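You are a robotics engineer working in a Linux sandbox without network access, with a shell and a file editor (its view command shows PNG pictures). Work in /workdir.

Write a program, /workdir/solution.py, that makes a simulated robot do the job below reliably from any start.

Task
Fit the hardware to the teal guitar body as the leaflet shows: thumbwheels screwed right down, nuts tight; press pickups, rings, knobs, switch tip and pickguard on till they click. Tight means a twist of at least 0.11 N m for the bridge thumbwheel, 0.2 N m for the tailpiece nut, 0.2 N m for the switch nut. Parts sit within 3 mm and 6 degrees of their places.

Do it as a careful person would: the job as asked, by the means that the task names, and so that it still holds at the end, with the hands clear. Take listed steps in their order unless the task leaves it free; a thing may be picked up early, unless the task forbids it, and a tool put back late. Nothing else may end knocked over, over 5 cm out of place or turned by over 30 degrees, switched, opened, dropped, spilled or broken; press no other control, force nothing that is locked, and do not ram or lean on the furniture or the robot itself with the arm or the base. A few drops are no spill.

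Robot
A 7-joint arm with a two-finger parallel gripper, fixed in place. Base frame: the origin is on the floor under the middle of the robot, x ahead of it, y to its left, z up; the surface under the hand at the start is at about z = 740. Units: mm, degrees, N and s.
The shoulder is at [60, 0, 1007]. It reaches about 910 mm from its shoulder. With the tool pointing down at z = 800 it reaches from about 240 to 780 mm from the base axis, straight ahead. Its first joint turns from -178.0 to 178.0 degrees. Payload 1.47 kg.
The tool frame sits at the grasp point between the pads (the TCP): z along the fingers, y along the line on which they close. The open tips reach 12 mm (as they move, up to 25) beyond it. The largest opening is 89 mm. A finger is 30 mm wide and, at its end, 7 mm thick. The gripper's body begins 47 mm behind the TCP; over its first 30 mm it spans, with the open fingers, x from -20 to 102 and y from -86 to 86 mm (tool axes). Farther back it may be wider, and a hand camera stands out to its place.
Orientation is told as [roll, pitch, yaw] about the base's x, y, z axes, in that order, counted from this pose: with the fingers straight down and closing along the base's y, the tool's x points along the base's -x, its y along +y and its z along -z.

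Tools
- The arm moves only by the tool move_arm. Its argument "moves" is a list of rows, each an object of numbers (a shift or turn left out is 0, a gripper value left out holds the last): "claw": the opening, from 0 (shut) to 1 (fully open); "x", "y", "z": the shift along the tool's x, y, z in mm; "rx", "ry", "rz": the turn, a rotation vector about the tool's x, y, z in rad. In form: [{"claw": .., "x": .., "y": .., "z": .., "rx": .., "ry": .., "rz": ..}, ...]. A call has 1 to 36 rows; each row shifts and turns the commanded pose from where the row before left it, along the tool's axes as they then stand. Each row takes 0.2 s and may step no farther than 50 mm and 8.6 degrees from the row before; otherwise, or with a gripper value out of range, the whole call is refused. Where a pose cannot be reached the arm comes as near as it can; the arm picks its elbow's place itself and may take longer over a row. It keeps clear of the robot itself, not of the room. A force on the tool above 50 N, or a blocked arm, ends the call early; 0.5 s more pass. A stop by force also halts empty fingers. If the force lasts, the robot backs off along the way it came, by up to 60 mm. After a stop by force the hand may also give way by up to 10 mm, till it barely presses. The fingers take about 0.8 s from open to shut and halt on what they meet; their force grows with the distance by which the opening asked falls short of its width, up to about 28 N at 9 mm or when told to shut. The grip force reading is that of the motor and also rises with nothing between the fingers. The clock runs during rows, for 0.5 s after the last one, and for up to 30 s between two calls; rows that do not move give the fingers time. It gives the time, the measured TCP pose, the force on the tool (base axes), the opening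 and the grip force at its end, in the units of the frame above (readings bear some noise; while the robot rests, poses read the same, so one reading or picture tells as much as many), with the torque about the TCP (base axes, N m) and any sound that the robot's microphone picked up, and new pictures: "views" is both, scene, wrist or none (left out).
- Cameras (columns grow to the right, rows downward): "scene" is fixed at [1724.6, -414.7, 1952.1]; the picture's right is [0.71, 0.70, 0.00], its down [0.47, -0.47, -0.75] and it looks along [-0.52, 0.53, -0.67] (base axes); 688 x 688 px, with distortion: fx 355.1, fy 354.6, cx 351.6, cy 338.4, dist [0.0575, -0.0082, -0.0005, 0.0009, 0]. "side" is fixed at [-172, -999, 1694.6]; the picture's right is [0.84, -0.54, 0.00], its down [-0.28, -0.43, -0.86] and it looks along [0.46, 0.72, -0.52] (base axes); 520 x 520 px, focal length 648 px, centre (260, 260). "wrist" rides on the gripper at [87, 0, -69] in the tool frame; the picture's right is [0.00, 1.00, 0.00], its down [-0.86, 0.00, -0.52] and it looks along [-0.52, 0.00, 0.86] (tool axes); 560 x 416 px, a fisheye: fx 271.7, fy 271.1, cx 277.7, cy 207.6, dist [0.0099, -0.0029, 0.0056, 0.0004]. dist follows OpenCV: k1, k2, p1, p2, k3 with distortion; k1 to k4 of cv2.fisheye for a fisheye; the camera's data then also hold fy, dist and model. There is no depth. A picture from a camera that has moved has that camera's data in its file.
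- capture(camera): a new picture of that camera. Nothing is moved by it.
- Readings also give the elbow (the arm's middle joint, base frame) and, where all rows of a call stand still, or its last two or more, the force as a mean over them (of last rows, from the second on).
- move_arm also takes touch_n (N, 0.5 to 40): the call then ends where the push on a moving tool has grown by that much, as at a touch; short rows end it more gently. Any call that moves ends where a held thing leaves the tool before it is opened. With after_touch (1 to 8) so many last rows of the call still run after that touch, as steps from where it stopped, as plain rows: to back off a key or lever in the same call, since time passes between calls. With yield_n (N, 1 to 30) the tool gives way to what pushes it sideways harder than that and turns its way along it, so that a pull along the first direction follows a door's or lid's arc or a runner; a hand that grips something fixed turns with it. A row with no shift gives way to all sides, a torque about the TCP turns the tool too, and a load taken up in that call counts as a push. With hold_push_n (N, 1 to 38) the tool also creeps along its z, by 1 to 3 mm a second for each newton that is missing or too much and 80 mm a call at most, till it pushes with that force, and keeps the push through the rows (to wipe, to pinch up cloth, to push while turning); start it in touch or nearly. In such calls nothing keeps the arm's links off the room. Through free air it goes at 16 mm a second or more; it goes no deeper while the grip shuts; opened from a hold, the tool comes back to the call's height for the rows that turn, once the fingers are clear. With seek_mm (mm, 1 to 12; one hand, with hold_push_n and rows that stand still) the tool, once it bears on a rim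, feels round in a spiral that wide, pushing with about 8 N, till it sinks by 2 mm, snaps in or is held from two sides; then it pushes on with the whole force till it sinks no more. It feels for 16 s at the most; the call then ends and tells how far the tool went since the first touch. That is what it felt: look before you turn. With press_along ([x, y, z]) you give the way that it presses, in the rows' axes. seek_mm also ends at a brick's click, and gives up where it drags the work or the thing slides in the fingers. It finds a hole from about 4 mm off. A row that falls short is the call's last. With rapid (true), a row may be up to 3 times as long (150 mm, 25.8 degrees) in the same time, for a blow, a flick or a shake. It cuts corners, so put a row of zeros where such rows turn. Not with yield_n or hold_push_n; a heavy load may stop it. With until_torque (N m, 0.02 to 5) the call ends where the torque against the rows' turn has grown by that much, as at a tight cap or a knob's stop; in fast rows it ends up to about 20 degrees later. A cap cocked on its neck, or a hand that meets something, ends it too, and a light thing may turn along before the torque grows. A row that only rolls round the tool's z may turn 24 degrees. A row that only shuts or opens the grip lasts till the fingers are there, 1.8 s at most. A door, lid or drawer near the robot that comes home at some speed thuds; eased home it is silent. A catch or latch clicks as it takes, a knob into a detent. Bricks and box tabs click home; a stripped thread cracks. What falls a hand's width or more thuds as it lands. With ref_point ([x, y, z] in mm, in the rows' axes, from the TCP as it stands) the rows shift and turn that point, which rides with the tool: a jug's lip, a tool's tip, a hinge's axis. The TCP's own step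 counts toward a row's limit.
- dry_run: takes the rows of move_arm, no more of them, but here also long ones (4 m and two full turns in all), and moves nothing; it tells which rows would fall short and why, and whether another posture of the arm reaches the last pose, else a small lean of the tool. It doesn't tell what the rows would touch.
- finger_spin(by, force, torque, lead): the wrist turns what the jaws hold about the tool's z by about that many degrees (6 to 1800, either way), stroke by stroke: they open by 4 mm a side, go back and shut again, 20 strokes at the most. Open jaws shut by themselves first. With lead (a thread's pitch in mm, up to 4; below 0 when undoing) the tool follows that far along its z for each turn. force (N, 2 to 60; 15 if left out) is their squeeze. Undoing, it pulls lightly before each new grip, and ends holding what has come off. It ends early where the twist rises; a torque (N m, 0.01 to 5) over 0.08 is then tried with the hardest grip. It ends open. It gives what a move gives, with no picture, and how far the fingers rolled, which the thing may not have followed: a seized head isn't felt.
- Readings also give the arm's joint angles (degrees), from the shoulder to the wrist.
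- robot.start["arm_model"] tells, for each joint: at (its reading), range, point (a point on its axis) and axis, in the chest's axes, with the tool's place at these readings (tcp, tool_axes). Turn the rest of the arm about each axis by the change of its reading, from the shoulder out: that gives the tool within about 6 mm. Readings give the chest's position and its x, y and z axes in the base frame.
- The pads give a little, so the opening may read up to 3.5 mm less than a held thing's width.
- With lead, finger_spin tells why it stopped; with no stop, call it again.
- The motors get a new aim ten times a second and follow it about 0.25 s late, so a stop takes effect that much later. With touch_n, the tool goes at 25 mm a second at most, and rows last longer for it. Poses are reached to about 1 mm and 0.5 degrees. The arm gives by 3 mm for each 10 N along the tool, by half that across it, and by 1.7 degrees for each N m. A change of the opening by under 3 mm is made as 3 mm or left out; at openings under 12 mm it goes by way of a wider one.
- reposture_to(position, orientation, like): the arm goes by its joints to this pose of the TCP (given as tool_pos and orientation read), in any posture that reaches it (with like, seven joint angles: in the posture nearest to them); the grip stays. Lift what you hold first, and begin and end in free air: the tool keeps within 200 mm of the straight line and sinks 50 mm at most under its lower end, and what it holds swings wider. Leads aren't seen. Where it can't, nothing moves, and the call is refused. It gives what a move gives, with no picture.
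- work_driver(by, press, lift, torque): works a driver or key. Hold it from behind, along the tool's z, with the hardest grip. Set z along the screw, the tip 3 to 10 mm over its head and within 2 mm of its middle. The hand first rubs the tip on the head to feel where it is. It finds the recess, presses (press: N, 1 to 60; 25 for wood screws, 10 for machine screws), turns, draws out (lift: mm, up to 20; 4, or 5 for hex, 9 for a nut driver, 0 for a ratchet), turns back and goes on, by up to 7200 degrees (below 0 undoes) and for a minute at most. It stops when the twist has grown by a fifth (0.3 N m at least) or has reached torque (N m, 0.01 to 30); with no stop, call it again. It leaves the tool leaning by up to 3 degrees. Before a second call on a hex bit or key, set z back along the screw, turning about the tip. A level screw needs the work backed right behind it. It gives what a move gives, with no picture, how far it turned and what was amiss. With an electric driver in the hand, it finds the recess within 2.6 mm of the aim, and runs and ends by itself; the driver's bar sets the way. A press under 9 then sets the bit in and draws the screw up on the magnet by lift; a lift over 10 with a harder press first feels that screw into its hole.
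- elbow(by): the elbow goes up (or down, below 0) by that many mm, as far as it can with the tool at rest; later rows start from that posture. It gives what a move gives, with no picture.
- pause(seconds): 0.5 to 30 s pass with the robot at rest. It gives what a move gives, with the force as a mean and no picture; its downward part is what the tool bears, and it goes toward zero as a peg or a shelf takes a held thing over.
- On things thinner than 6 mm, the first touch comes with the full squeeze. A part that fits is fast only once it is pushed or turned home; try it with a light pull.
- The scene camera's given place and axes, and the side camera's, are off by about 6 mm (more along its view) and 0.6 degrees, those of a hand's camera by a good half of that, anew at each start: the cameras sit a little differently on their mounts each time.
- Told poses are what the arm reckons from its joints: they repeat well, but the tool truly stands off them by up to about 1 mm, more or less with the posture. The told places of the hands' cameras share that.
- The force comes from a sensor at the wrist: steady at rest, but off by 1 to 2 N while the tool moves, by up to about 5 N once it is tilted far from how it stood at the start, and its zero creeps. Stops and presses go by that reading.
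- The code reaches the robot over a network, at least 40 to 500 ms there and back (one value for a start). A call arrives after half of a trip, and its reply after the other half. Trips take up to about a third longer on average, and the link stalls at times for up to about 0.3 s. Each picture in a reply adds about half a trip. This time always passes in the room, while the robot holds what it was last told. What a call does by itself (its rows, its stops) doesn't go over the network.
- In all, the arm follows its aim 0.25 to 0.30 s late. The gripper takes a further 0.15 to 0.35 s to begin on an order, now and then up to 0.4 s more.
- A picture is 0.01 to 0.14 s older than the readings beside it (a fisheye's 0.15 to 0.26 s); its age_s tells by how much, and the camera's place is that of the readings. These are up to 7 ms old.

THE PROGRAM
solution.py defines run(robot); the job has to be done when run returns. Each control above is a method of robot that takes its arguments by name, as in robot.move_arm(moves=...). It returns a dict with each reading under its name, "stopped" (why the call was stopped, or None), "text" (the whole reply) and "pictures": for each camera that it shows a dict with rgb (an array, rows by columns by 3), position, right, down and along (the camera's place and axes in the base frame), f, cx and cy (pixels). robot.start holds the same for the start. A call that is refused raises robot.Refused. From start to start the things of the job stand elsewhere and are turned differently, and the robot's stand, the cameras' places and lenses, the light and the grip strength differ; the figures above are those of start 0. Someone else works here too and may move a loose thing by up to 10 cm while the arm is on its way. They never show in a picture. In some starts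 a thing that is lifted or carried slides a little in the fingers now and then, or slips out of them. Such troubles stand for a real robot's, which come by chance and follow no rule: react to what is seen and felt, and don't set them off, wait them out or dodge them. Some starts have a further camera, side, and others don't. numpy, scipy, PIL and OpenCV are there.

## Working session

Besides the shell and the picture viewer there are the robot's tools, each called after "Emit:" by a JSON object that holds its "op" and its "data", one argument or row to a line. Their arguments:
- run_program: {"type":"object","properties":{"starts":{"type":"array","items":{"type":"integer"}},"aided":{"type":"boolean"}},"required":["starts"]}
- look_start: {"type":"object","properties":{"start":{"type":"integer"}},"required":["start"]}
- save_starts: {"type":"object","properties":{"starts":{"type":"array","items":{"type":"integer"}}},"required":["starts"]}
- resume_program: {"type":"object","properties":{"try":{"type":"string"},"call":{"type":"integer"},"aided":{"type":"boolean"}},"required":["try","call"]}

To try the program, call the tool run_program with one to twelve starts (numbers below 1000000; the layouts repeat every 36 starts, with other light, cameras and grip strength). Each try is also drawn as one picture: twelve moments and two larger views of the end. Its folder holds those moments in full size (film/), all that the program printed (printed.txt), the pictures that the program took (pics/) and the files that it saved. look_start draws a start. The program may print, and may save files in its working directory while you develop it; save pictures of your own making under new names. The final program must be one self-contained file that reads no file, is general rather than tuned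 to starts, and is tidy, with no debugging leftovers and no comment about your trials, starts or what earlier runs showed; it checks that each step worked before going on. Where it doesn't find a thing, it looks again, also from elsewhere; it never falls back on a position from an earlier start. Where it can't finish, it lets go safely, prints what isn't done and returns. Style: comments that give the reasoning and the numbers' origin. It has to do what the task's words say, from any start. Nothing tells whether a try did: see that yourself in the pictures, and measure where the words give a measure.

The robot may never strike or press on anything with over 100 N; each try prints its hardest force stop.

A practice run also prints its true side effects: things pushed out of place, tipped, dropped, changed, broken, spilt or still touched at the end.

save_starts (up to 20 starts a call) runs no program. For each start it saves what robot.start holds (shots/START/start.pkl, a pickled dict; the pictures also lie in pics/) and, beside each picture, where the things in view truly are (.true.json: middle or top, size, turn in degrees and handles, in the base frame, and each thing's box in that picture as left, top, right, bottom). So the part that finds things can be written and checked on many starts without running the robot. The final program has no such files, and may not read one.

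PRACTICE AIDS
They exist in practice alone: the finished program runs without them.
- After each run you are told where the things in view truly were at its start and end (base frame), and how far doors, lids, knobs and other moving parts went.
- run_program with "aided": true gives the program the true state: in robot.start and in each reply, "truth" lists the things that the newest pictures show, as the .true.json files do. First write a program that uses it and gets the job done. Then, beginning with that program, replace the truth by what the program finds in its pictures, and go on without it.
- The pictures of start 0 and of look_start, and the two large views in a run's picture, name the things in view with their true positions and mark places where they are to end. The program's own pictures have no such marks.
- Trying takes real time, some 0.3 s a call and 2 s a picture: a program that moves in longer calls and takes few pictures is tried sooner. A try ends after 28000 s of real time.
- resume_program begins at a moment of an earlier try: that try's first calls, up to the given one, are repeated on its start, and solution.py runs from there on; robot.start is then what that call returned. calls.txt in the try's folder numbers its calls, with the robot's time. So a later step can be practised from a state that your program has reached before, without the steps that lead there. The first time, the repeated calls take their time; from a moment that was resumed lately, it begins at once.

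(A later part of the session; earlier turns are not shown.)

```bash
cd /workdir; cat dev/p3_pic.py dev/p4_parts.py
```

```text
from p2_shape import *

# The wrist camera on the tool, as the robot tells it: 31.14 degrees in from the tool's z.
MOUNT = pose((86.66, 0, -69.38), turn(Y, -31.14) @ np.c_[Y, -X, Z])


def finger_reach(width):
    """How far the tips lie beyond the TCP: they swing on 55 mm links, from 12 (open) to 25 mm."""
    return np.sqrt(55 ** 2 - (width / 2 - 8.5) ** 2) - 29.85


@functools.lru_cache(None)
def finger_shape(width):
    """Both fingers in the tool frame: a 30 by 7 mm plate, a rib behind it, and the links above."""
    tip, pieces = finger_reach(width), []
    for side in (1, -1):
        inner = side * width / 2
        pieces += [block(30, 7, tip - 40, tip, (0, inner + side * 3.5)),
                   block(20, 13, tip - 40, tip - 16, (0, inner + side * 6.5)),
                   np.r_[rect(34, 20, tip - 36, (0, inner + side * 16)), rect(40, 66, -60, (0, side * 47))]]
    return Shape(pieces, step=1000)


class Eye:
    """Where the wrist camera truly sits on the tool."""

    def __init__(self):
        self.mount = MOUNT.copy()
        self.wood = np.zeros(3)


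def ramp(value, none, full):
    return np.clip((value - none) / (full - none), 0, 1)


def log_colour(rgb):
    """Redness, blueness and brightness as logarithms, so that a cast or an exposure only shifts them."""
    r, g, b = np.moveaxis(np.log(rgb + np.float32(4)), -1, 0)
    return np.stack([r - g, b - g, g], -1)


def share(colour, tint):
    """How well a tint, counted from the bench's wood, goes with a colour (0 to 1)."""
    red, blue, light = np.moveaxis(tint, -1, 0)
    shade = np.minimum(light, 0)
    warm, cool = red + 0.08 * shade, blue - 0.15 * shade
    if colour == "plain":
        return ramp(cool, 0.12, 0.22) * ramp(red, 0.08 - 0.08 * shade, -0.04 - 0.08 * shade) * ramp(red, -0.7, -0.5)
    if colour == "pale":
        return share("plain", tint) * ramp(light, -2.0, -1.5)
    if colour == "cream":
        return ramp(cool, 0.03, 0.1) * ramp(cool, 0.36, 0.28) * ramp(warm, 0.04, -0.02) * ramp(light, -2.0, -1.5) * ramp(red, -0.7, -0.5)
    if colour == "gold":
        return ramp(blue - 0.22 * shade + 2 * np.minimum(red, 0), -0.2, -0.35) * ramp(warm, 0.32, 0.22) * ramp(red, -0.5, -0.4)
    if colour == "orange":
        return ramp(cool, -0.2, -0.4) * ramp(warm, 0.15, 0.25)
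    if colour == "teal":
        return ramp(red, -0.5, -0.8)
    if colour == "felt":
        return ramp(warm, 0.02, 0.1) * ramp(warm, 0.7, 0.6) * ramp(cool, 0.12, 0.22)
    if colour == "wood":
        return ramp(np.abs(blue - 0.22 * shade), 0.2 - 0.06 * shade, 0.12 - 0.06 * shade) * ramp(np.abs(red + 0.11 * shade), 0.13, 0.08)
    return np.minimum(sum(share(c, tint) for c in colour.split()), 1)


class Picture:
    def __init__(self, data, width, eye):
        told = pose(data["position"], Rotation.from_matrix(np.c_[data["right"], data["down"], data["along"]]).as_matrix())
        self.tool = told @ inv(MOUNT)
        self.eye, self.width, self.rgb = eye, width, data["rgb"]
        self.focal = np.array([data["f"], data["fy"]])
        self.centre = np.array([data["cx"], data["cy"]])
        self.dist = data["dist"]
        self.soft = cv2.GaussianBlur(np.sqrt(self.rgb.astype(np.float32) + 6), (0, 0), 0.6)

    def tint(self):
        """Log colour against the bench's wood; the wood in this very picture sets the exposure."""
        tint = log_colour(self.soft ** 2 - 6) - self.eye.wood
        few = tint[::4, ::4].reshape(-1, 3)
        wood = few[(np.abs(few[:, 0]) < 0.06) & (np.abs(few[:, 1]) < 0.09) & (few[:, 2] > -1), 2]
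        return (tint - (0, 0, np.percentile(wood, 70) if len(wood) > 200 else 0)).astype(np.float32)

    def grain(self):
        """Edge direction at each pixel as a complex number of twice the angle; it averages to 0 on clutter."""
        g = cv2.Sobel(self.soft, -1, 1, 0, scale=1 / 8) + 1j * cv2.Sobel(self.soft, -1, 0, 1, scale=1 / 8)
        field = (g * g).sum(2) / ((np.abs(g) ** 2).sum(2) + 0.45 ** 2)
        return ndimage.gaussian_filter(field.astype(np.complex64), 1.0)

    @property
    def camera(self):
        return self.tool @ self.eye.mount

    def project(self, points):
        q = apply(inv(self.camera), points)
        r = np.maximum(np.hypot(q[..., 0], q[..., 1]), 1e-9)
        t = np.arctan2(r, q[..., 2])
        k, t2 = self.dist, t * t
        bent = t * (1 + t2 * (k[0] + t2 * (k[1] + t2 * (k[2] + t2 * k[3]))))
        return self.centre + self.focal * q[..., :2] * (bent / r)[..., None]

    def rays(self, pixels):
        xy = (np.asarray(pixels, float) - self.centre) / self.focal
        bent = np.maximum(np.hypot(xy[..., 0], xy[..., 1]), 1e-9)
        t, k = bent, self.dist
        for _ in range(6):
            t2 = t * t
            t = bent / (1 + t2 * (k[0] + t2 * (k[1] + t2 * (k[2] + t2 * k[3]))))
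        return np.concatenate([xy * (np.sin(t) / bent)[..., None], np.cos(t)[..., None]], -1) @ self.camera[:3, :3].T

    def sample(self, image, pixels):
        flat = pixels.reshape(-1, 2).astype(np.float32)
        count = len(flat)
        flat = np.resize(flat, (count // 1024 + 1, 1024, 2))
        out = cv2.remap(image, flat, None, cv2.INTER_LINEAR, borderMode=cv2.BORDER_REPLICATE)
        return out.reshape((-1,) + image.shape[2:])[:count].reshape(pixels.shape[:-1] + image.shape[2:])

    def clear(self, points, pixels):
        """Whether points lie in the frame and are not behind the hand."""
        u, v = pixels[..., 0], pixels[..., 1]
        ok = (u > 6) & (u < 553) & (v > 6) & (v < 360) & (np.hypot(u - 278, v - 208) < 285)
        ok[ok] = ~finger_shape(round(self.width)).hides(apply(inv(self.tool), points[ok]), self.eye.mount[:3, 3], 0.6)
        return ok


Fit = collections.namedtuple("Fit", "T quality evidence")


def edge_terms(pic, shape, T, reach, others=()):
    """Looks for each visible model edge along its normal, up to `reach` px away."""
    eye = pic.camera[:3, 3]
    index = shape.seen_from(apply(inv(T), eye))
    points, spans = apply(T, shape.points[index]), shape.spans[index] @ T[:3, :3].T
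    pixels = pic.project(points)
    keep = pic.clear(points, pixels)
    for other, where in others:
        keep[keep] = ~other.hides(apply(inv(where), points[keep]), apply(inv(where), eye))
    points, spans, pixels, index = points[keep], spans[keep], pixels[keep], index[keep]
    if len(points) == 0:
        return None
    slope = (pic.project(points[:, None] + 0.1 * np.eye(3)) - pixels[:, None]) / 0.1
    along = np.einsum("ni,nij->nj", spans, slope)
    length = np.linalg.norm(along, axis=1)
    normal = unit(along)[:, ::-1] * (1, -1)
    offsets = np.arange(-reach - 1.5, reach + 1.51, 0.5)
    smear = unit(along) * np.clip(length, 2, 6)[:, None]
    grid = (pixels[:, None, None] + offsets[None, :, None, None] * normal[:, None, None]
            + np.array([-0.4, 0, 0.4])[None, None, :, None] * smear[:, None, None])
    profile = pic.sample(pic.soft, grid).mean(2)
    step = profile[:, 3:] - profile[:, :-3]
    strength = np.linalg.norm(step, axis=2) / 1.5
    offsets = offsets[:-3] + 0.75
    mid = strength[:, 1:-1]
    peak = (mid >= strength[:, :-2]) & (mid > strength[:, 2:])
    merit = peak * mid / (mid + 1.0) * np.exp(-0.5 * (offsets[1:-1] / (0.7 * reach)) ** 2)
    best = merit.argmax(1) + 1
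    rows = np.arange(len(best))
    a, b, c = (strength[rows, best + k] for k in (-1, 0, 1))
    miss = offsets[best] + 0.25 * np.clip((a - c) / np.minimum(a - 2 * b + c, -1e-6), -2, 2)
    found = (merit.max(1) > 0) * b * b / (b * b + 0.35 ** 2)
    return dict(points=points, pull=np.einsum("nij,nj->ni", slope, normal), miss=miss, found=found,
                size=np.minimum(length, 5) / 3, pixels=pixels, normal=normal, index=index)


def fit(pics, shape, T, reaches=(6, 4, 3, 2, 2), sigma=(20, 20, 20, 20, 20, 20), others=(), eye=None, prior=None):
    """Gauss-Newton fit of a pose to the edges in the pictures."""
    prior = T if prior is None else prior
    stiff = 1 / (np.array(sigma, float) * np.r_[1, 1, 1, np.radians([1, 1, 1])]) ** 2
    for reach in reaches:
        rows, miss, weight, size = [], [], [], []
        for pic in pics:
            e = edge_terms(pic, shape, T, reach, others)
            if e is None:
                continue
            row = np.c_[e["pull"], np.cross(e["points"] - T[:3, 3], e["pull"])]
            if eye:
                R = pic.tool[:3, :3]
                row = np.c_[row, -e["pull"] @ R, -np.cross(e["points"] - pic.camera[:3, 3], e["pull"]) @ R]
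            rows.append(row), miss.append(e["miss"]), weight.append(e["found"]), size.append(e["size"])
        if not rows:
            return Fit(T, 0.0, 0.0)
        J, miss, weight, size = (np.concatenate(a) for a in (rows, miss, weight, size))
        hold = np.r_[stiff, [1 / 4.0 ** 2] * 3, [1 / np.radians(0.5) ** 2] * 3][:J.shape[1]]
        back = np.r_[prior[:3, 3] - T[:3, 3], rotvec(prior[:3, :3] @ T[:3, :3].T)]
        if eye:
            back = np.r_[back, MOUNT[:3, 3] - eye.mount[:3, 3], rotvec(MOUNT[:3, :3] @ eye.mount[:3, :3].T)]
        step = np.zeros(J.shape[1])
        for scale in (0.6, 0.45, 0.3, 0.3):
            w = weight * size / (1 + ((miss - J @ step) / (scale * reach)) ** 2) ** 2
            step = np.linalg.solve((J.T * w) @ J + np.diag(hold), (J.T * w) @ miss + hold * back)
        T = nudged(T, step[:6])
        if eye:
            eye.mount = nudged(eye.mount, step[6:])
    quality = (weight * size * np.exp(-0.5 * ((miss - J @ step) / 0.8) ** 2)).sum() / size.sum()
    return Fit(T, quality, (quality - 0.25) * size.sum())
from p3_pic import *


def disc(diameter, z, at=(0, 0), facing=1):
    """A round mark (a hole, dot or cap) on a face that looks up (1) or down (-1)."""
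    return ring_of(diameter / 2, z, at, 16), facing * Z


def bores(diameter, top, places=((0, 0),), bottom=0):
    return [disc(diameter, z, at, facing) for at in places for z, facing in ((top, 1), (bottom, -1))]


def pickup(width, bevel, rows, dot):
    body = np.r_[rect(64, width - 6, 0), block(70, width, 3, 24, cut=3), rect(70 - 2 * bevel, width - 2 * bevel, 27.2, cut=3 - bevel)]
    return Shape([body], [disc(dot, 27.6, (x, y)) for x in range(-25, 26, 10) for y in rows])


POSTS = [(-37, 73), (37, 73)]
STUDS = [(-41, 123), (41, 123)]
POTS = [(-94, 117), (-94, 77), (-94, 37)]
SWITCH = (-94, -15)
SOCKETS = [(-79, -69), (-79, -117)]
CAVITIES = [(25, 39), (-32, 19), (-89, 39)]
GUARD = np.array([(-44.5, 16), (-29, 22.5), (35, 18.5), (41, 10), (41, -16.5), (36, -21), (-35.5, -20.5), (-44, 9)])

BODY = Shape(
    [rod(d, 0, h, at) for at in POSTS for d, h in ((5, 22), (10.5, 3))]
    + [rod(d, 0, h, at) for at in STUDS for d, h in ((6, 22), (14, 2.5))]
    + [rod(d, 0, h, at) for at in POTS for d, h in ((5.7, 17.5), (8.4, 5))]
    + [rod(d, 0, h, SWITCH) for d, h in ((9, 11), (6.5, 15), (4, 26))]
    + [rod(12.7, 0, 8.3, at) for at in SOCKETS],
    [(rect(71, w, 0, (0, y)), Z) for y, w in CAVITIES] + [disc(8.5, 8.3, at) for at in SOCKETS]
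    + [disc(4, -11.5, (x, y)) for x in (-16, 16) for y in (-146, -181)])

SHAPES = {
    "thumbwheel": Shape([rod(22, 0, 8)], bores(4.7, 8)),
    "tailpiece nut": Shape([rod(14, 0, 4.5), rod(25, 4.5, 13.1)], bores(5.8, 13.1)),
    "switch nut": Shape([rod(25.9, 0, 8.8)], bores(10.5, 8.8)),
    "knob": Shape([np.r_[rod(21.9, 0, 15.2), ring_of(7.3, 18.6)]], [disc(7, 0, facing=-1)]),
    "switch tip": Shape([np.r_[rod(12, 0, 16), ring_of(3.5, 20)]], [disc(6, 0, facing=-1)]),
    "tailpiece": Shape([block(104, 20, 0, 7), np.r_[block(52, 20, 7, 13), rect(45.3, 13.2, 16.3)]],
                       bores(8, 7, [(-41, 0), (41, 0)])),
    "bridge": Shape([block(88, 14.1, 0, 11)] + [block(7.8, 5.9, 11, 13, (x, 0)) for x in range(-25, 26, 10)],
                    bores(6, 11, [(-37, 0), (37, 0)])),
    "bridge pickup": pickup(38, 1.4, (-9, 9), 4.9),
    "middle pickup": pickup(18.2, 3, (0,), 4.4),
    "neck pickup": pickup(38, 3, (-9, 9), 5.5),
    "ring": Shape([block(82.3, 5.6, 1, 8.5, (0, y)) for y in (-22.4, 22.4)]
                  + [block(5.6, 50.4, 1, 8.5, (x, 0)) for x in (-38.35, 38.35)]),
    "control plate": Shape([block(172, 32, 0, 3)], bores(10.4, 3, [(x, 0) for x in (68, 28, -12, -64)])),
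    "pickguard": Shape([np.array([(x, y, z) for x, y in GUARD for z in (0, 3)])],
                       [disc(4.5, 3, (x, 0)) for x in (-24, 24)]),
}
```

```bash
cd /workdir; cat dev/p5_arm.py dev/p6_grasp.py
```

```text
from p4_parts import *

DOWN = np.diag([-1.0, 1.0, -1.0])   # the tool's axes at orientation (0, 0, 0)
WIDEST = 89.0
HAND = np.r_[rect(122, 172, -47, (41, 0)), rect(170, 172, -80, (40, 0)), rect(110, 110, -260)]
CRUISE = 835.0


class Trouble(Exception):
    """A step that did not work."""


def tool_axes(yaw, tilt=0.0):
    """Fingers down, turned by yaw; a tilt above 0 raises the camera's side."""
    return turn(Z, yaw) @ DOWN @ turn(Y, tilt)


class Arm:
    def __init__(self, robot):
        self.robot, self.last, self.eye = robot, robot.start, Eye()
        model, chest = robot.start["arm_model"], np.array(robot.start["chest position"])
        self.points, self.axes = np.array(model["point"]) + chest, unit(np.array(model["axis"], float))
        self.rest, self.limits = np.array(model["at"]), np.array(model["range"])
        self.rest_pose = pose(model["tcp"] + chest, Rotation.from_matrix(np.array(model["tool_axes"]).T).as_matrix())
        self.offsets = []
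        self.load = np.zeros((0, 3))   # corners of the held part, in the tool frame

    def forward(self, q):
        R, t, points, axes = np.eye(3), np.zeros(3), [], []
        for point, axis, change in zip(self.points, self.axes, q - self.rest):
            points.append(R @ point + t), axes.append(R @ axis)
            step = turn(axis, change)
            t, R = t + R @ (point - step @ point), R @ step
        return pose(t, R) @ self.rest_pose, np.array(points), np.array(axes)

    def posture(self, T, seed=None):
        """Elbow-up joint angles for a tool pose, or None."""
        wrist = T[:3, 3] - 247 * T[:3, 2] - self.points[1]
        if np.linalg.norm(wrist) > 790:
            return None
        if seed is None:
            q = np.array([np.degrees(np.arctan2(wrist[1], wrist[0])), 20, 0, 90, 0, 70, 0.0])
            now = self.forward(q)[0]
            now = align(now[:3, 2], T[:3, 2]) @ now[:3, :3]
            q[6] = np.degrees(np.arctan2(T[:3, 0] @ now[:, 1], T[:3, 0] @ now[:, 0]))
        else:
            q = seed.copy()
        share = np.array([1, 1, 0.3, 1, 1, 1, 1])
        for _ in range(40):
            now, points, axes = self.forward(q)
            error = np.r_[T[:3, 3] - now[:3, 3], 300 * cv2.Rodrigues(T[:3, :3] @ now[:3, :3].T)[0][:, 0]]
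            if np.linalg.norm(error) < 0.2:
                if seed is None:
                    q[6] = (q[6] + 180) % 360 - 180
                return q if np.all((q > self.limits[:, 0] + 3) & (q < self.limits[:, 1] - 3)) else None
            J = np.r_[np.cross(axes, now[:3, 3] - points).T, 300 * axes.T] * share
            step = np.degrees(share * (J.T @ np.linalg.solve(J @ J.T + 100 * np.eye(6), error)))
            q = q + step * min(1, 15 / np.abs(step).max())
            q[3] = max(q[3], 12)
        return None

    @property
    def told(self):
        R = Rotation.from_euler("xyz", self.last["orientation"], degrees=True).as_matrix()
        return pose(self.last["tool_pos"], R @ DOWN)

    @property
    def T(self):
        """The tool's pose, in the frame that the camera's readings use."""
        return nudged(self.told, np.mean(self.offsets, 0)) if self.offsets else self.told

    @property
    def q(self):
        return np.array(self.last["joint angles"])

    @property
    def width(self):
        return self.last["grip_width"]

    @property
    def force(self):
        return np.array(self.last.get("mean force", self.last["force"]))

    def call(self, name, **arguments):
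        self.last = getattr(self.robot, name)(**arguments)
        return self.last

    def look(self):
        pic = Picture(self.robot.capture(camera="wrist")["pictures"]["wrist"], self.width, self.eye)
        told = self.told
        self.offsets.append(np.r_[pic.tool[:3, 3] - told[:3, 3], rotvec(pic.tool[:3, :3] @ told[:3, :3].T)])
        return pic

    def rows(self, start, end, step):
        spin, shift = rotvec(start[:3, :3].T @ end[:3, :3]), end[:3, 3] - start[:3, 3]
        count = int(max(1, np.ceil(np.linalg.norm(shift) / step), np.ceil(np.degrees(np.linalg.norm(spin)) / 8)))
        return [dict(zip(("x", "y", "z", "rx", "ry", "rz"),
                         map(float, np.r_[shift @ start[:3, :3] @ cv2.Rodrigues(spin * k / count)[0], spin] / count)))
                for k in range(count)]

    def move(self, *targets, step=40.0, still=2, **options):
        """Straight lines through the targets; returns why the call was stopped, or None."""
        rows, start = [], self.T
        for target in targets:
            rows += self.rows(start, target, step)
            start = target
        rows += [{}] * still
        for first in range(0, len(rows), 36):
            if self.call("move_arm", moves=rows[first:first + 36], **options)["stopped"]:
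                break
        return self.last["stopped"]

    def shift(self, by, **options):
        return self.move(shifted(self.T, by), **options)

    def grip(self, width):
        self.call("move_arm", moves=[{"claw": float(np.clip(width / WIDEST, 0, 1))}, {}, {}, {}])

    def lowest(self, T):
        """Height of the lowest corner of the hand and of what it holds."""
        tips = rect(30, self.width + 14, finger_reach(self.width))
        return apply(T, np.r_[tips, HAND, self.load])[:, 2].min()

    def raised(self, T, floor):
        """A reachable pose over T with all of the hand above the floor; far out it lies nearer to the base."""
        rise = floor - self.lowest(T)
        if rise <= 0:
            return T
        inward = -unit((T[:3, 3] - self.points[0]) * (1, 1, 0))
        for back in range(0, 161, 20):
            high = shifted(T, rise * Z + back * inward)
            if self.posture(high) is not None:
                return high
        raise Trouble("a pose is out of reach")

    def swing(self, T):
        """Goes to T by the joints, rising first by as much as that path sags."""
        floor = CRUISE
        for _ in range(4):
            start, end = self.raised(self.T, floor), self.raised(T, floor)
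            first, last = self.posture(start, self.q), self.posture(end)
            if last is None:
                raise Trouble("a pose is out of reach")
            path = np.linspace(self.q if first is None else first, last, 12)
            sag = CRUISE - min(self.lowest(self.forward(q)[0]) for q in path)
            if sag < 4:
                break
            floor += sag + 2
        if gap(start, self.T)[0] > 4:
            self.move(start, still=0)
        told = nudged(end, -np.mean(self.offsets, 0)) if self.offsets else end
        angles = Rotation.from_matrix(told[:3, :3] @ DOWN).as_euler("xyz", degrees=True)
        self.call("reposture_to", position=told[:3, 3].tolist(), orientation=angles.tolist(), like=last.tolist())

    def travel(self, T):
        """Up, across by the joints, and down to T."""
        try:
            self.swing(T)
        except self.robot.Refused:
            middle = (self.T[:3, 3] + T[:3, 3]) / 2
            azimuth = np.degrees(np.arctan2(middle[1], middle[0] - self.points[0, 0]))
            self.swing(pose(self.points[0] + turn(Z, azimuth) @ (450, 0, -70), tool_axes(azimuth + 180)))
            self.swing(T)
        if gap(T, self.T)[0] > 3:
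            self.move(T)

    def roll(self, degrees):
        count = int(abs(degrees) // 23) + 1
        self.call("move_arm", moves=[{"rz": float(np.radians(degrees) / count)}] * count + [{}] * 2)

    def orbit(self, point, back=95.0, rolls=(-120, 0, 120)):
        """Pictures of a point from all round: only the wrist rolls, which carries the camera in a circle."""
        azimuth = np.degrees(np.arctan2(point[1], point[0] - self.points[0, 0]))
        rolls = sorted(rolls, reverse=bool(self.q[6] > 0))
        for lean in range(0, 61, 8):
            R = tool_axes(azimuth + 180, lean)
            T = pose(point - back * R[:, 2], R)
            T = T @ pose(-max(0, CRUISE - 10 - self.lowest(T)) / -R[2, 2] * Z)
            q = self.posture(T)
            if q is not None and q[3] > 30:
                break
        self.travel(T @ pose(R=turn(Z, rolls[0])))
        pics = []
        for change in np.diff(rolls, prepend=rolls[0]):
            self.roll(change)
            pics.append(self.look())
        return pics


def viewpoint(point, yaw, distance, tilt=0.0, low=0.0):
    """The tool pose that has the point at this distance, `low` degrees under the picture's middle."""
    R = tool_axes(yaw, tilt)
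    return pose(point - R @ (MOUNT[:3, 3] + distance * turn(Y, -low) @ MOUNT[:3, 2]), R)
from p5_arm import *

# Where the pads may bear: closing axis (None: any diameter), width, and two corners of the middle plane.
HOLDS = {
    "thumbwheel": [(None, 22, (0, 0, 0), (0, 0, 8))],
    "tailpiece nut": [(None, 25, (0, 0, 4), (0, 0, 13))],
    "switch nut": [(None, 26, (0, 0, 0), (0, 0, 9))],
    "knob": [(None, 22.4, (0, 0, 0), (0, 0, 15))],
    "switch tip": [(None, 12, (0, 0, 0), (0, 0, 16))],
    "tailpiece": [(Y, 20, (-26, 0, 0), (26, 0, 13))],
    "bridge": [(Y, 14, (-44, 0, 0), (44, 0, 11.5)), (Z, 13.3, (-29, -3, 6.65), (29, 3, 6.65))],
    "bridge pickup": [(Y, 38, (-32, 0, 2), (32, 0, 24)), (X, 70, (0, -16, 2), (0, 16, 24))],
    "middle pickup": [(Y, 18, (-32, 0, 2), (32, 0, 24)), (X, 70, (0, -6, 2), (0, 6, 24))],
    "neck pickup": [(Y, 38, (-32, 0, 2), (32, 0, 24)), (X, 70, (0, -16, 2), (0, 16, 24))],
    "ring": [(Y, 50.3, (-41, 0, 0), (41, 0, 8))],
    "control plate": [(Y, 32, (-86, 0, 0), (86, 0, 3))],
    "pickguard": [(Y, 41.5, (-29, 0, 0), (35, 0, 3))],
}


def headroom(T, points, width, opened):
    """How much farther the tool could go along its z before the hand meets one of the points."""
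    x, y, z = apply(inv(T), points).T
    y, tip = np.abs(y), max(finger_reach(width), finger_reach(opened))
    room = 99.0
    for x0, x1, y0, y1, front in ((-16, 16, width / 2 - 0.5, opened / 2 + 8, tip + 1),
                                  (-12, 12, width / 2, opened / 2 + 14.5, tip - 15),
                                  (-19, 19, 0, opened / 2 + 28, tip - 33),
                                  (-23, 23, 0, opened / 2 + 44, -25),
                                  (-24, 106, 0, 88, -42),
                                  (-50, 125, 0, 88, -74)):
        under = z[(x > x0) & (x < x1) & (y > y0) & (y < y1)]
        if len(under):
            room = min(room, under.min() - front)
    return room


class Grasp:
    """A way to hold a part: the tool's pose in the part's frame, and what the pads cover."""

    def __init__(self, G, width, patch, lean):
        self.G, self.width, self.patch, self.lean = G, width, patch, lean

    def backed(self, by):
        return Grasp(self.G @ pose(-max(by, 0) * Z), self.width, self.patch, self.lean)

    def cover(self):
        """The patch's points on the pads, in the tool frame."""
        points = apply(inv(self.G), self.patch)
        return points[(np.abs(points[:, 0]) < 14.1) & (points[:, 2] < finger_reach(self.width) - 0.4)]

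    def bite(self):
        """How deep the part reaches in between the pads."""
        points = self.cover()
        if len(points) == 0:
            return 0.0
        return np.minimum(finger_reach(self.width) - points[:, 2], 15 - np.abs(points[:, 0])).max()


def grasps(kind, P, leans):
    """All ways to hold a part that lies at P, as deep as is of use."""
    up = P[:3, :3].T @ Z
    for axis, width, low, high in HOLDS[kind]:
        low, high = np.array(low, float), np.array(high, float)
        patch = np.stack(np.meshgrid(*[np.linspace(a, b, min(int(2 * (b - a)) + 1, 25)) for a, b in zip(low, high)]), -1).reshape(-1, 3)
        if axis is None:
            level = unit(np.cross(Z, up)) if abs(up[2]) < 0.995 else X
            closings = [turn(Z, a) @ level for a in range(0, 360, 15)]
        else:
            closings = [axis, -axis]
        span = high[0] - low[0]
        for closing in closings:
            if abs(closing @ up) > 0.6:
                continue
            straight = -Z if abs(closing[2]) < 0.5 else -np.sign(up[1]) * Y
            for lean in leans:
                R = np.c_[np.cross(closing, straight), closing, straight] @ turn(Y, lean)
                if R[:, 2] @ up > -0.3:
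                    continue
                for slide in np.arange(-(span // 40), span // 40 + 1) * 10:
                    for side in (0, -5, 5, -10, 10) if lean or up[2] < 0.99 else (0,):
                        middle = (low + high) / 2 + slide * X
                        near = patch[np.abs((patch - middle) @ R[:, 0] - side) < 15]
                        depth = min(((near - middle) @ R[:, 2]).max() + 2, 14)
                        yield Grasp(pose(middle + R @ (side, 0, depth - finger_reach(width)), R), width, patch, lean)
```

```bash
cd /workdir; cat dev/p7_find.py
```

```text
from p6_grasp import *

BENCH, TRAY, TOP = 740.0, 748.0, 784.0
COLOURS = {"thumbwheel": "pale", "tailpiece nut": "gold", "switch nut": "plain", "knob": "plain",
           "switch tip": "orange", "tailpiece": "gold", "bridge": "pale gold", "bridge pickup": "plain",
           "middle pickup": "pale", "neck pickup": "gold", "ring": "cream", "control plate": "pale", "pickguard": "pale"}
COUNTS = {"thumbwheel": 2, "tailpiece nut": 2, "knob": 3, "ring": 2}
# How a part may lie: turns about its own x (the long axis, or a diameter) from upright.
RESTS = {"thumbwheel": (0, 20, 40, 65, 90), "switch nut": (0, 20, 40, 65, 90),
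         "tailpiece nut": (0, 20, 40, 65, 90, 115, 155, 180), "knob": (0, 20, 40, 70, 90, 110, 155, 180),
         "switch tip": (0, 70, 90, 110, 180), "ring": (0, 12), "control plate": (0,), "pickguard": (0, 180),
         "middle pickup": (0, 20, 70, 90, 110, 180)}
ROUND = ("thumbwheel", "switch nut", "tailpiece nut", "knob", "switch tip")
STILTS = {"control plate": 8, "pickguard": 12}
Part = collections.namedtuple("Part", "kind T quality hue merit")


@functools.lru_cache(None)
def lies(kind):
    """Orientations to try, so close together that no corner moves by over 4.5 mm between two."""
    radius = np.linalg.norm(SHAPES[kind].points[:, :2], axis=1).max()
    found = []
    for tilt in RESTS.get(kind, (0, 15, 90, 180)):
        count = 20 * np.sin(np.radians(tilt)) + 1 if kind in ROUND else 2 * np.pi * radius / 4.5
        half = kind not in ROUND + ("control plate", "pickguard") and tilt % 180 == 0
        yaws = np.linspace(0, 180 if half else 360, int(count / (1 + half)), endpoint=False)
        found += [turn(Z, yaw) @ turn(X, tilt) for yaw in yaws]
    return found


def judge(pics, kind, found, floors=None):
    """A fit as a Part: its edges must show, its inside must have the part's colour, and it must rest on a floor."""
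    core, hues, darkest = apply(found.T, SHAPES[kind].core), [], 1.0
    for pic in pics:
        pixels = pic.project(core)
        tint = pic.sample(pic.tint, pixels)[pic.clear(core, pixels)]
        if len(tint):
            hues += list(share(COLOURS[kind], tint))
            darkest = min(darkest, np.percentile(tint[:, 2], 25))
    hue = float(np.mean(hues)) if hues else 0.0
    if COLOURS[kind] == "plain":
        # Black parts mirror the lamp and may look grey, but not from all sides.
        hue *= 0.6 + 0.4 * ramp(darkest, -0.6, -1.3)
    merit = found.evidence * hue ** 2
    if floors is not None:
        foot = apply(found.T, SHAPES[kind].points)[:, 2].min()
        merit *= 0.2 + 0.8 * ramp(max(min(floors) - foot, foot - max(floors)), 5, 2)
    return Part(kind, found.T, found.quality, hue, merit)


def search(pics, kind, spot, floors, radius=8, keep=6):
    """Fits of a part that lies near a spot, the best first."""
    shape = SHAPES[kind]
    steps = np.arange(-radius, radius + 0.1, 2.0)
    shifts = np.stack(np.meshgrid(steps, steps, np.subtract(floors, floors[0])), -1).reshape(-1, 3)
    centre, views = np.r_[spot[:2], floors[0] + 8], []
    for pic in pics:
        hue = share(COLOURS[kind], pic.tint)
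        edges = pic.grain * (0.3 + 0.7 * cv2.dilate(hue, np.ones((5, 5))))
        moved = np.round(pic.project(centre + shifts) - pic.project(centre)) @ (1, 560)
        views.append((pic, hue.ravel(), edges.ravel(), moved.astype(int)[:, None]))
    seeds = []
    for R in lies(kind):
        T = pose(np.r_[spot[:2] - (R @ shape.middle)[:2], floors[0] - (shape.points @ R[2]).min()], R)
        fits_edges = fits_hue = 0
        for pic, hue, edges, moved in views:
            shown = shape.facing(apply(inv(T), pic.camera[:3, 3]))
            index = shown[::len(shown) // 70 + 1]
            points = shape.points[index]
            pixels, ahead, core = np.split(pic.project(apply(T, np.r_[points, points + 0.1 * shape.spans[index], shape.core[:30]])),
                                           [len(index), 2 * len(index)])
            along = np.conj((unit(ahead - pixels) @ (1, 1j)) ** 2).astype(np.complex64)
            at = lambda p: (np.round(p) @ (1, 560)).astype(int) + moved
            fits_edges -= (edges.take(at(pixels), mode="clip") @ along).real * np.linalg.norm(shape.spans[shown], axis=1).sum() ** 0.5 / len(index)
            fits_hue += hue.take(at(core), mode="clip").mean(1)
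        score = fits_edges * fits_hue ** 2
        seeds.append((score.max(), shifted(T, shifts[score.argmax()])))
    seeds.sort(key=lambda seed: -seed[0])
    tilts = [round(T[2, 2], 2) for _, T in seeds]
    seeds = [T for k, (_, T) in enumerate(seeds) if k < keep or tilts[:k].count(tilts[k]) < keep // 3]

    def refine(T):
        return judge(pics, kind, fit(pics, shape, T, (4, 3, 2, 2), (4, 4, 4, 10, 10, 10)), floors)

    parts = [refine(T) for T in seeds]
    # A fit can lock on to a neighbouring edge, so the best one is shaken and fitted again.
    if max(part.quality * part.hue for part in parts) < 0.25:
        keep = 0
    for step in np.random.default_rng(0).normal(size=(2 * keep, 6)) * (2, 2, 3, 0.1, 0.1, 0.05):
        parts.append(refine(nudged(max(parts, key=lambda part: part.merit).T, step)))
    return sorted(parts, key=lambda part: -part.merit)


def dotted(pics, T):
    """How strongly the white pickup's row of poles shows on the face that is its top at T."""
    row = apply(T, [(x, 0, 27.6) for x in range(-30, 31, 5)])
    shown = []
    for pic in pics:
        if unit(pic.camera[:3, 3] - row[6]) @ T[:3, 2] > 0.15:
            light = pic.sample(pic.tint, pic.project(row))[:, 2]
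            shown.append(np.median(np.abs(light[1::2] - (light[:-1:2] + light[2::2]) / 2)))
    return max(shown, default=0.07)


CELL = 2.0
GRID = np.stack(np.meshgrid(np.arange(250, 900, CELL), np.arange(-640, 640, CELL), indexing="ij"), -1)


def cells(points):
    """Column and row of points in the bench's maps."""
    return (np.asarray(points)[..., 1::-1] - GRID[0, 0, ::-1]) / CELL


def patch(diameter):
    size = 2 * round(diameter / CELL / 2) + 1
    return cv2.getStructuringElement(cv2.MORPH_ELLIPSE, (size, size))


def opened(mask, kernel):
    return cv2.morphologyEx(cv2.morphologyEx(mask.astype(np.uint8), cv2.MORPH_CLOSE, patch(4)), cv2.MORPH_OPEN, kernel)


def regions(mask):
    labels, count = ndimage.label(mask)
    return [labels == k + 1 for k in range(count)]


def zones(maps):
    """Two maps: what stands above the bench (trays, mat), and where loose parts are looked for."""
    raised = opened((maps["wood"] < 0.5) | (maps["felt"] > 0.2) | (maps["cream"] > 0.6), np.ones((49, 49), np.uint8))
    felt = opened(maps["felt"] > 0.5, patch(20))
    taken = cv2.morphologyEx((maps["teal"] > 0.5).astype(np.uint8), cv2.MORPH_CLOSE, patch(70))
    for region in regions(raised):
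        if felt[region].mean() < 0.4:
            taken |= cv2.dilate(region.astype(np.uint8), patch(4)) & (1 - cv2.dilate(felt, patch(80)))
    for region in regions(opened(maps["plain"] > 0.5, patch(12))):
        if region.sum() * CELL ** 2 > 11000:
            taken |= cv2.dilate(opened(ndimage.binary_fill_holes(region), patch(32)), patch(20))
    return raised, (1 - taken) * (GRID[..., 0] < 820)


def mosaic(pics, height, colours):
    """For each colour a map of the bench: its mean share in the pictures, laid out on a level."""
    points = np.dstack([GRID, np.broadcast_to(height, GRID.shape[:2])])
    maps, count = {c: np.zeros(GRID.shape[:2], np.float32) for c in colours}, np.zeros(GRID.shape[:2], np.float32)
    for pic in pics:
        rays = pic.camera[:3, 3] - points
        seen = np.hypot(rays[..., 0], rays[..., 1]) < 1.3 * rays[..., 2]
        pixels = pic.project(points[seen])
        clear = pic.clear(points[seen], pixels)
        seen[seen] = clear
        tint, weight = pic.sample(pic.tint, pixels[clear]), (300 / np.linalg.norm(rays[seen], axis=1)) ** 3
        count[seen] += weight
        for colour in colours:
            maps[colour][seen] += weight * share(colour, tint)
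    return {c: m / np.maximum(count, 1e-3) for c, m in maps.items()}, count > 0


def paint(chart, shape, T, value=None):
    """Raises a map, under each piece of a shape, to the value (or else to the piece's top)."""
    for solid in shape.solids:
        corners = apply(T, solid.corners)
        mask = np.zeros(chart.shape, np.uint8)
        cv2.fillConvexPoly(mask, cv2.convexHull(np.round(cells(corners)).astype(np.int32)), 1)
        np.maximum(chart, corners[:, 2].max() if value is None else value, out=chart, where=mask > 0)
    return chart


def likely_spots(chart, kind, count):
    """Where a colour map shows a patch of about the part's outline, with other colours round it."""
    best = np.full(chart.shape, -1.0)
    for yaw in (0,) if kind in ROUND else range(0, 180, 10):
        mask = paint(np.zeros((101, 101)), SHAPES[kind], pose(np.r_[GRID[50, 50], 0], turn(Z, yaw)), 1)
        rim = cv2.dilate(mask, patch(14)) - cv2.dilate(mask, patch(4))
        best = np.maximum(best, cv2.filter2D(chart, -1, mask / mask.sum() - 0.8 * rim / rim.sum()))
    spots = []
    while len(spots) < count and best.max() > 0.18:
        spots.append(GRID[np.unravel_index(best.argmax(), best.shape)])
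        best[np.linalg.norm(GRID - spots[-1], axis=2) < (16 if kind in ROUND else 25)] = 0
    return spots


def best_views(pics, point, count=4):
    near = sorted(pics, key=lambda pic: np.linalg.norm(pic.camera[:3, 3] - point))
    around = point + rect(30, 30, 0)
    return [pic for pic in near if pic.clear(around, pic.project(around)).all()][:count]


def overlap(a, b):
    core = apply(inv(b.T) @ a.T, SHAPES[a.kind].core)
    return np.mean(np.max([s.depth(core) for s in SHAPES[b.kind].solids], 0) > -2) > 0.2


# Large parts are told first and wiped from the maps; parts that look alike compete in one round.
ROUNDS = (("control plate", "pickguard", "neck pickup", "ring"), ("tailpiece", "bridge pickup", "middle pickup", "bridge"), ROUND)


def identify(pics, maps, free, wanted):
    """Finds up to wanted[kind] parts in the cells that are free."""
    parts = []
    for kinds in ROUNDS:
        rivals = []
        for kind in (k for k in kinds if wanted.get(k)):
            for spot in likely_spots(maps[COLOURS[kind]] * free, kind, wanted[kind] + (7 if kind in ROUND else 4)):
                views = best_views(pics, np.r_[spot, TRAY])
                if len(views) > 1:
                    rivals.append(search(views, kind, spot, np.array([BENCH, BENCH + 4, TRAY]) + STILTS.get(kind, 0), keep=3)[0])
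        for part in sorted(rivals, key=lambda part: -part.merit * part.quality ** 2):
            if (part.quality > 0.42 and part.hue > 0.4 and sum(p.kind == part.kind for p in parts) < wanted[part.kind]
                    and not any(overlap(part, p) or overlap(p, part) for p in parts)):
                parts.append(part)
                free = free * (1 - cv2.dilate(paint(np.zeros(free.shape), SHAPES[part.kind], part.T, 1), patch(4)))
    return parts, rivals
```

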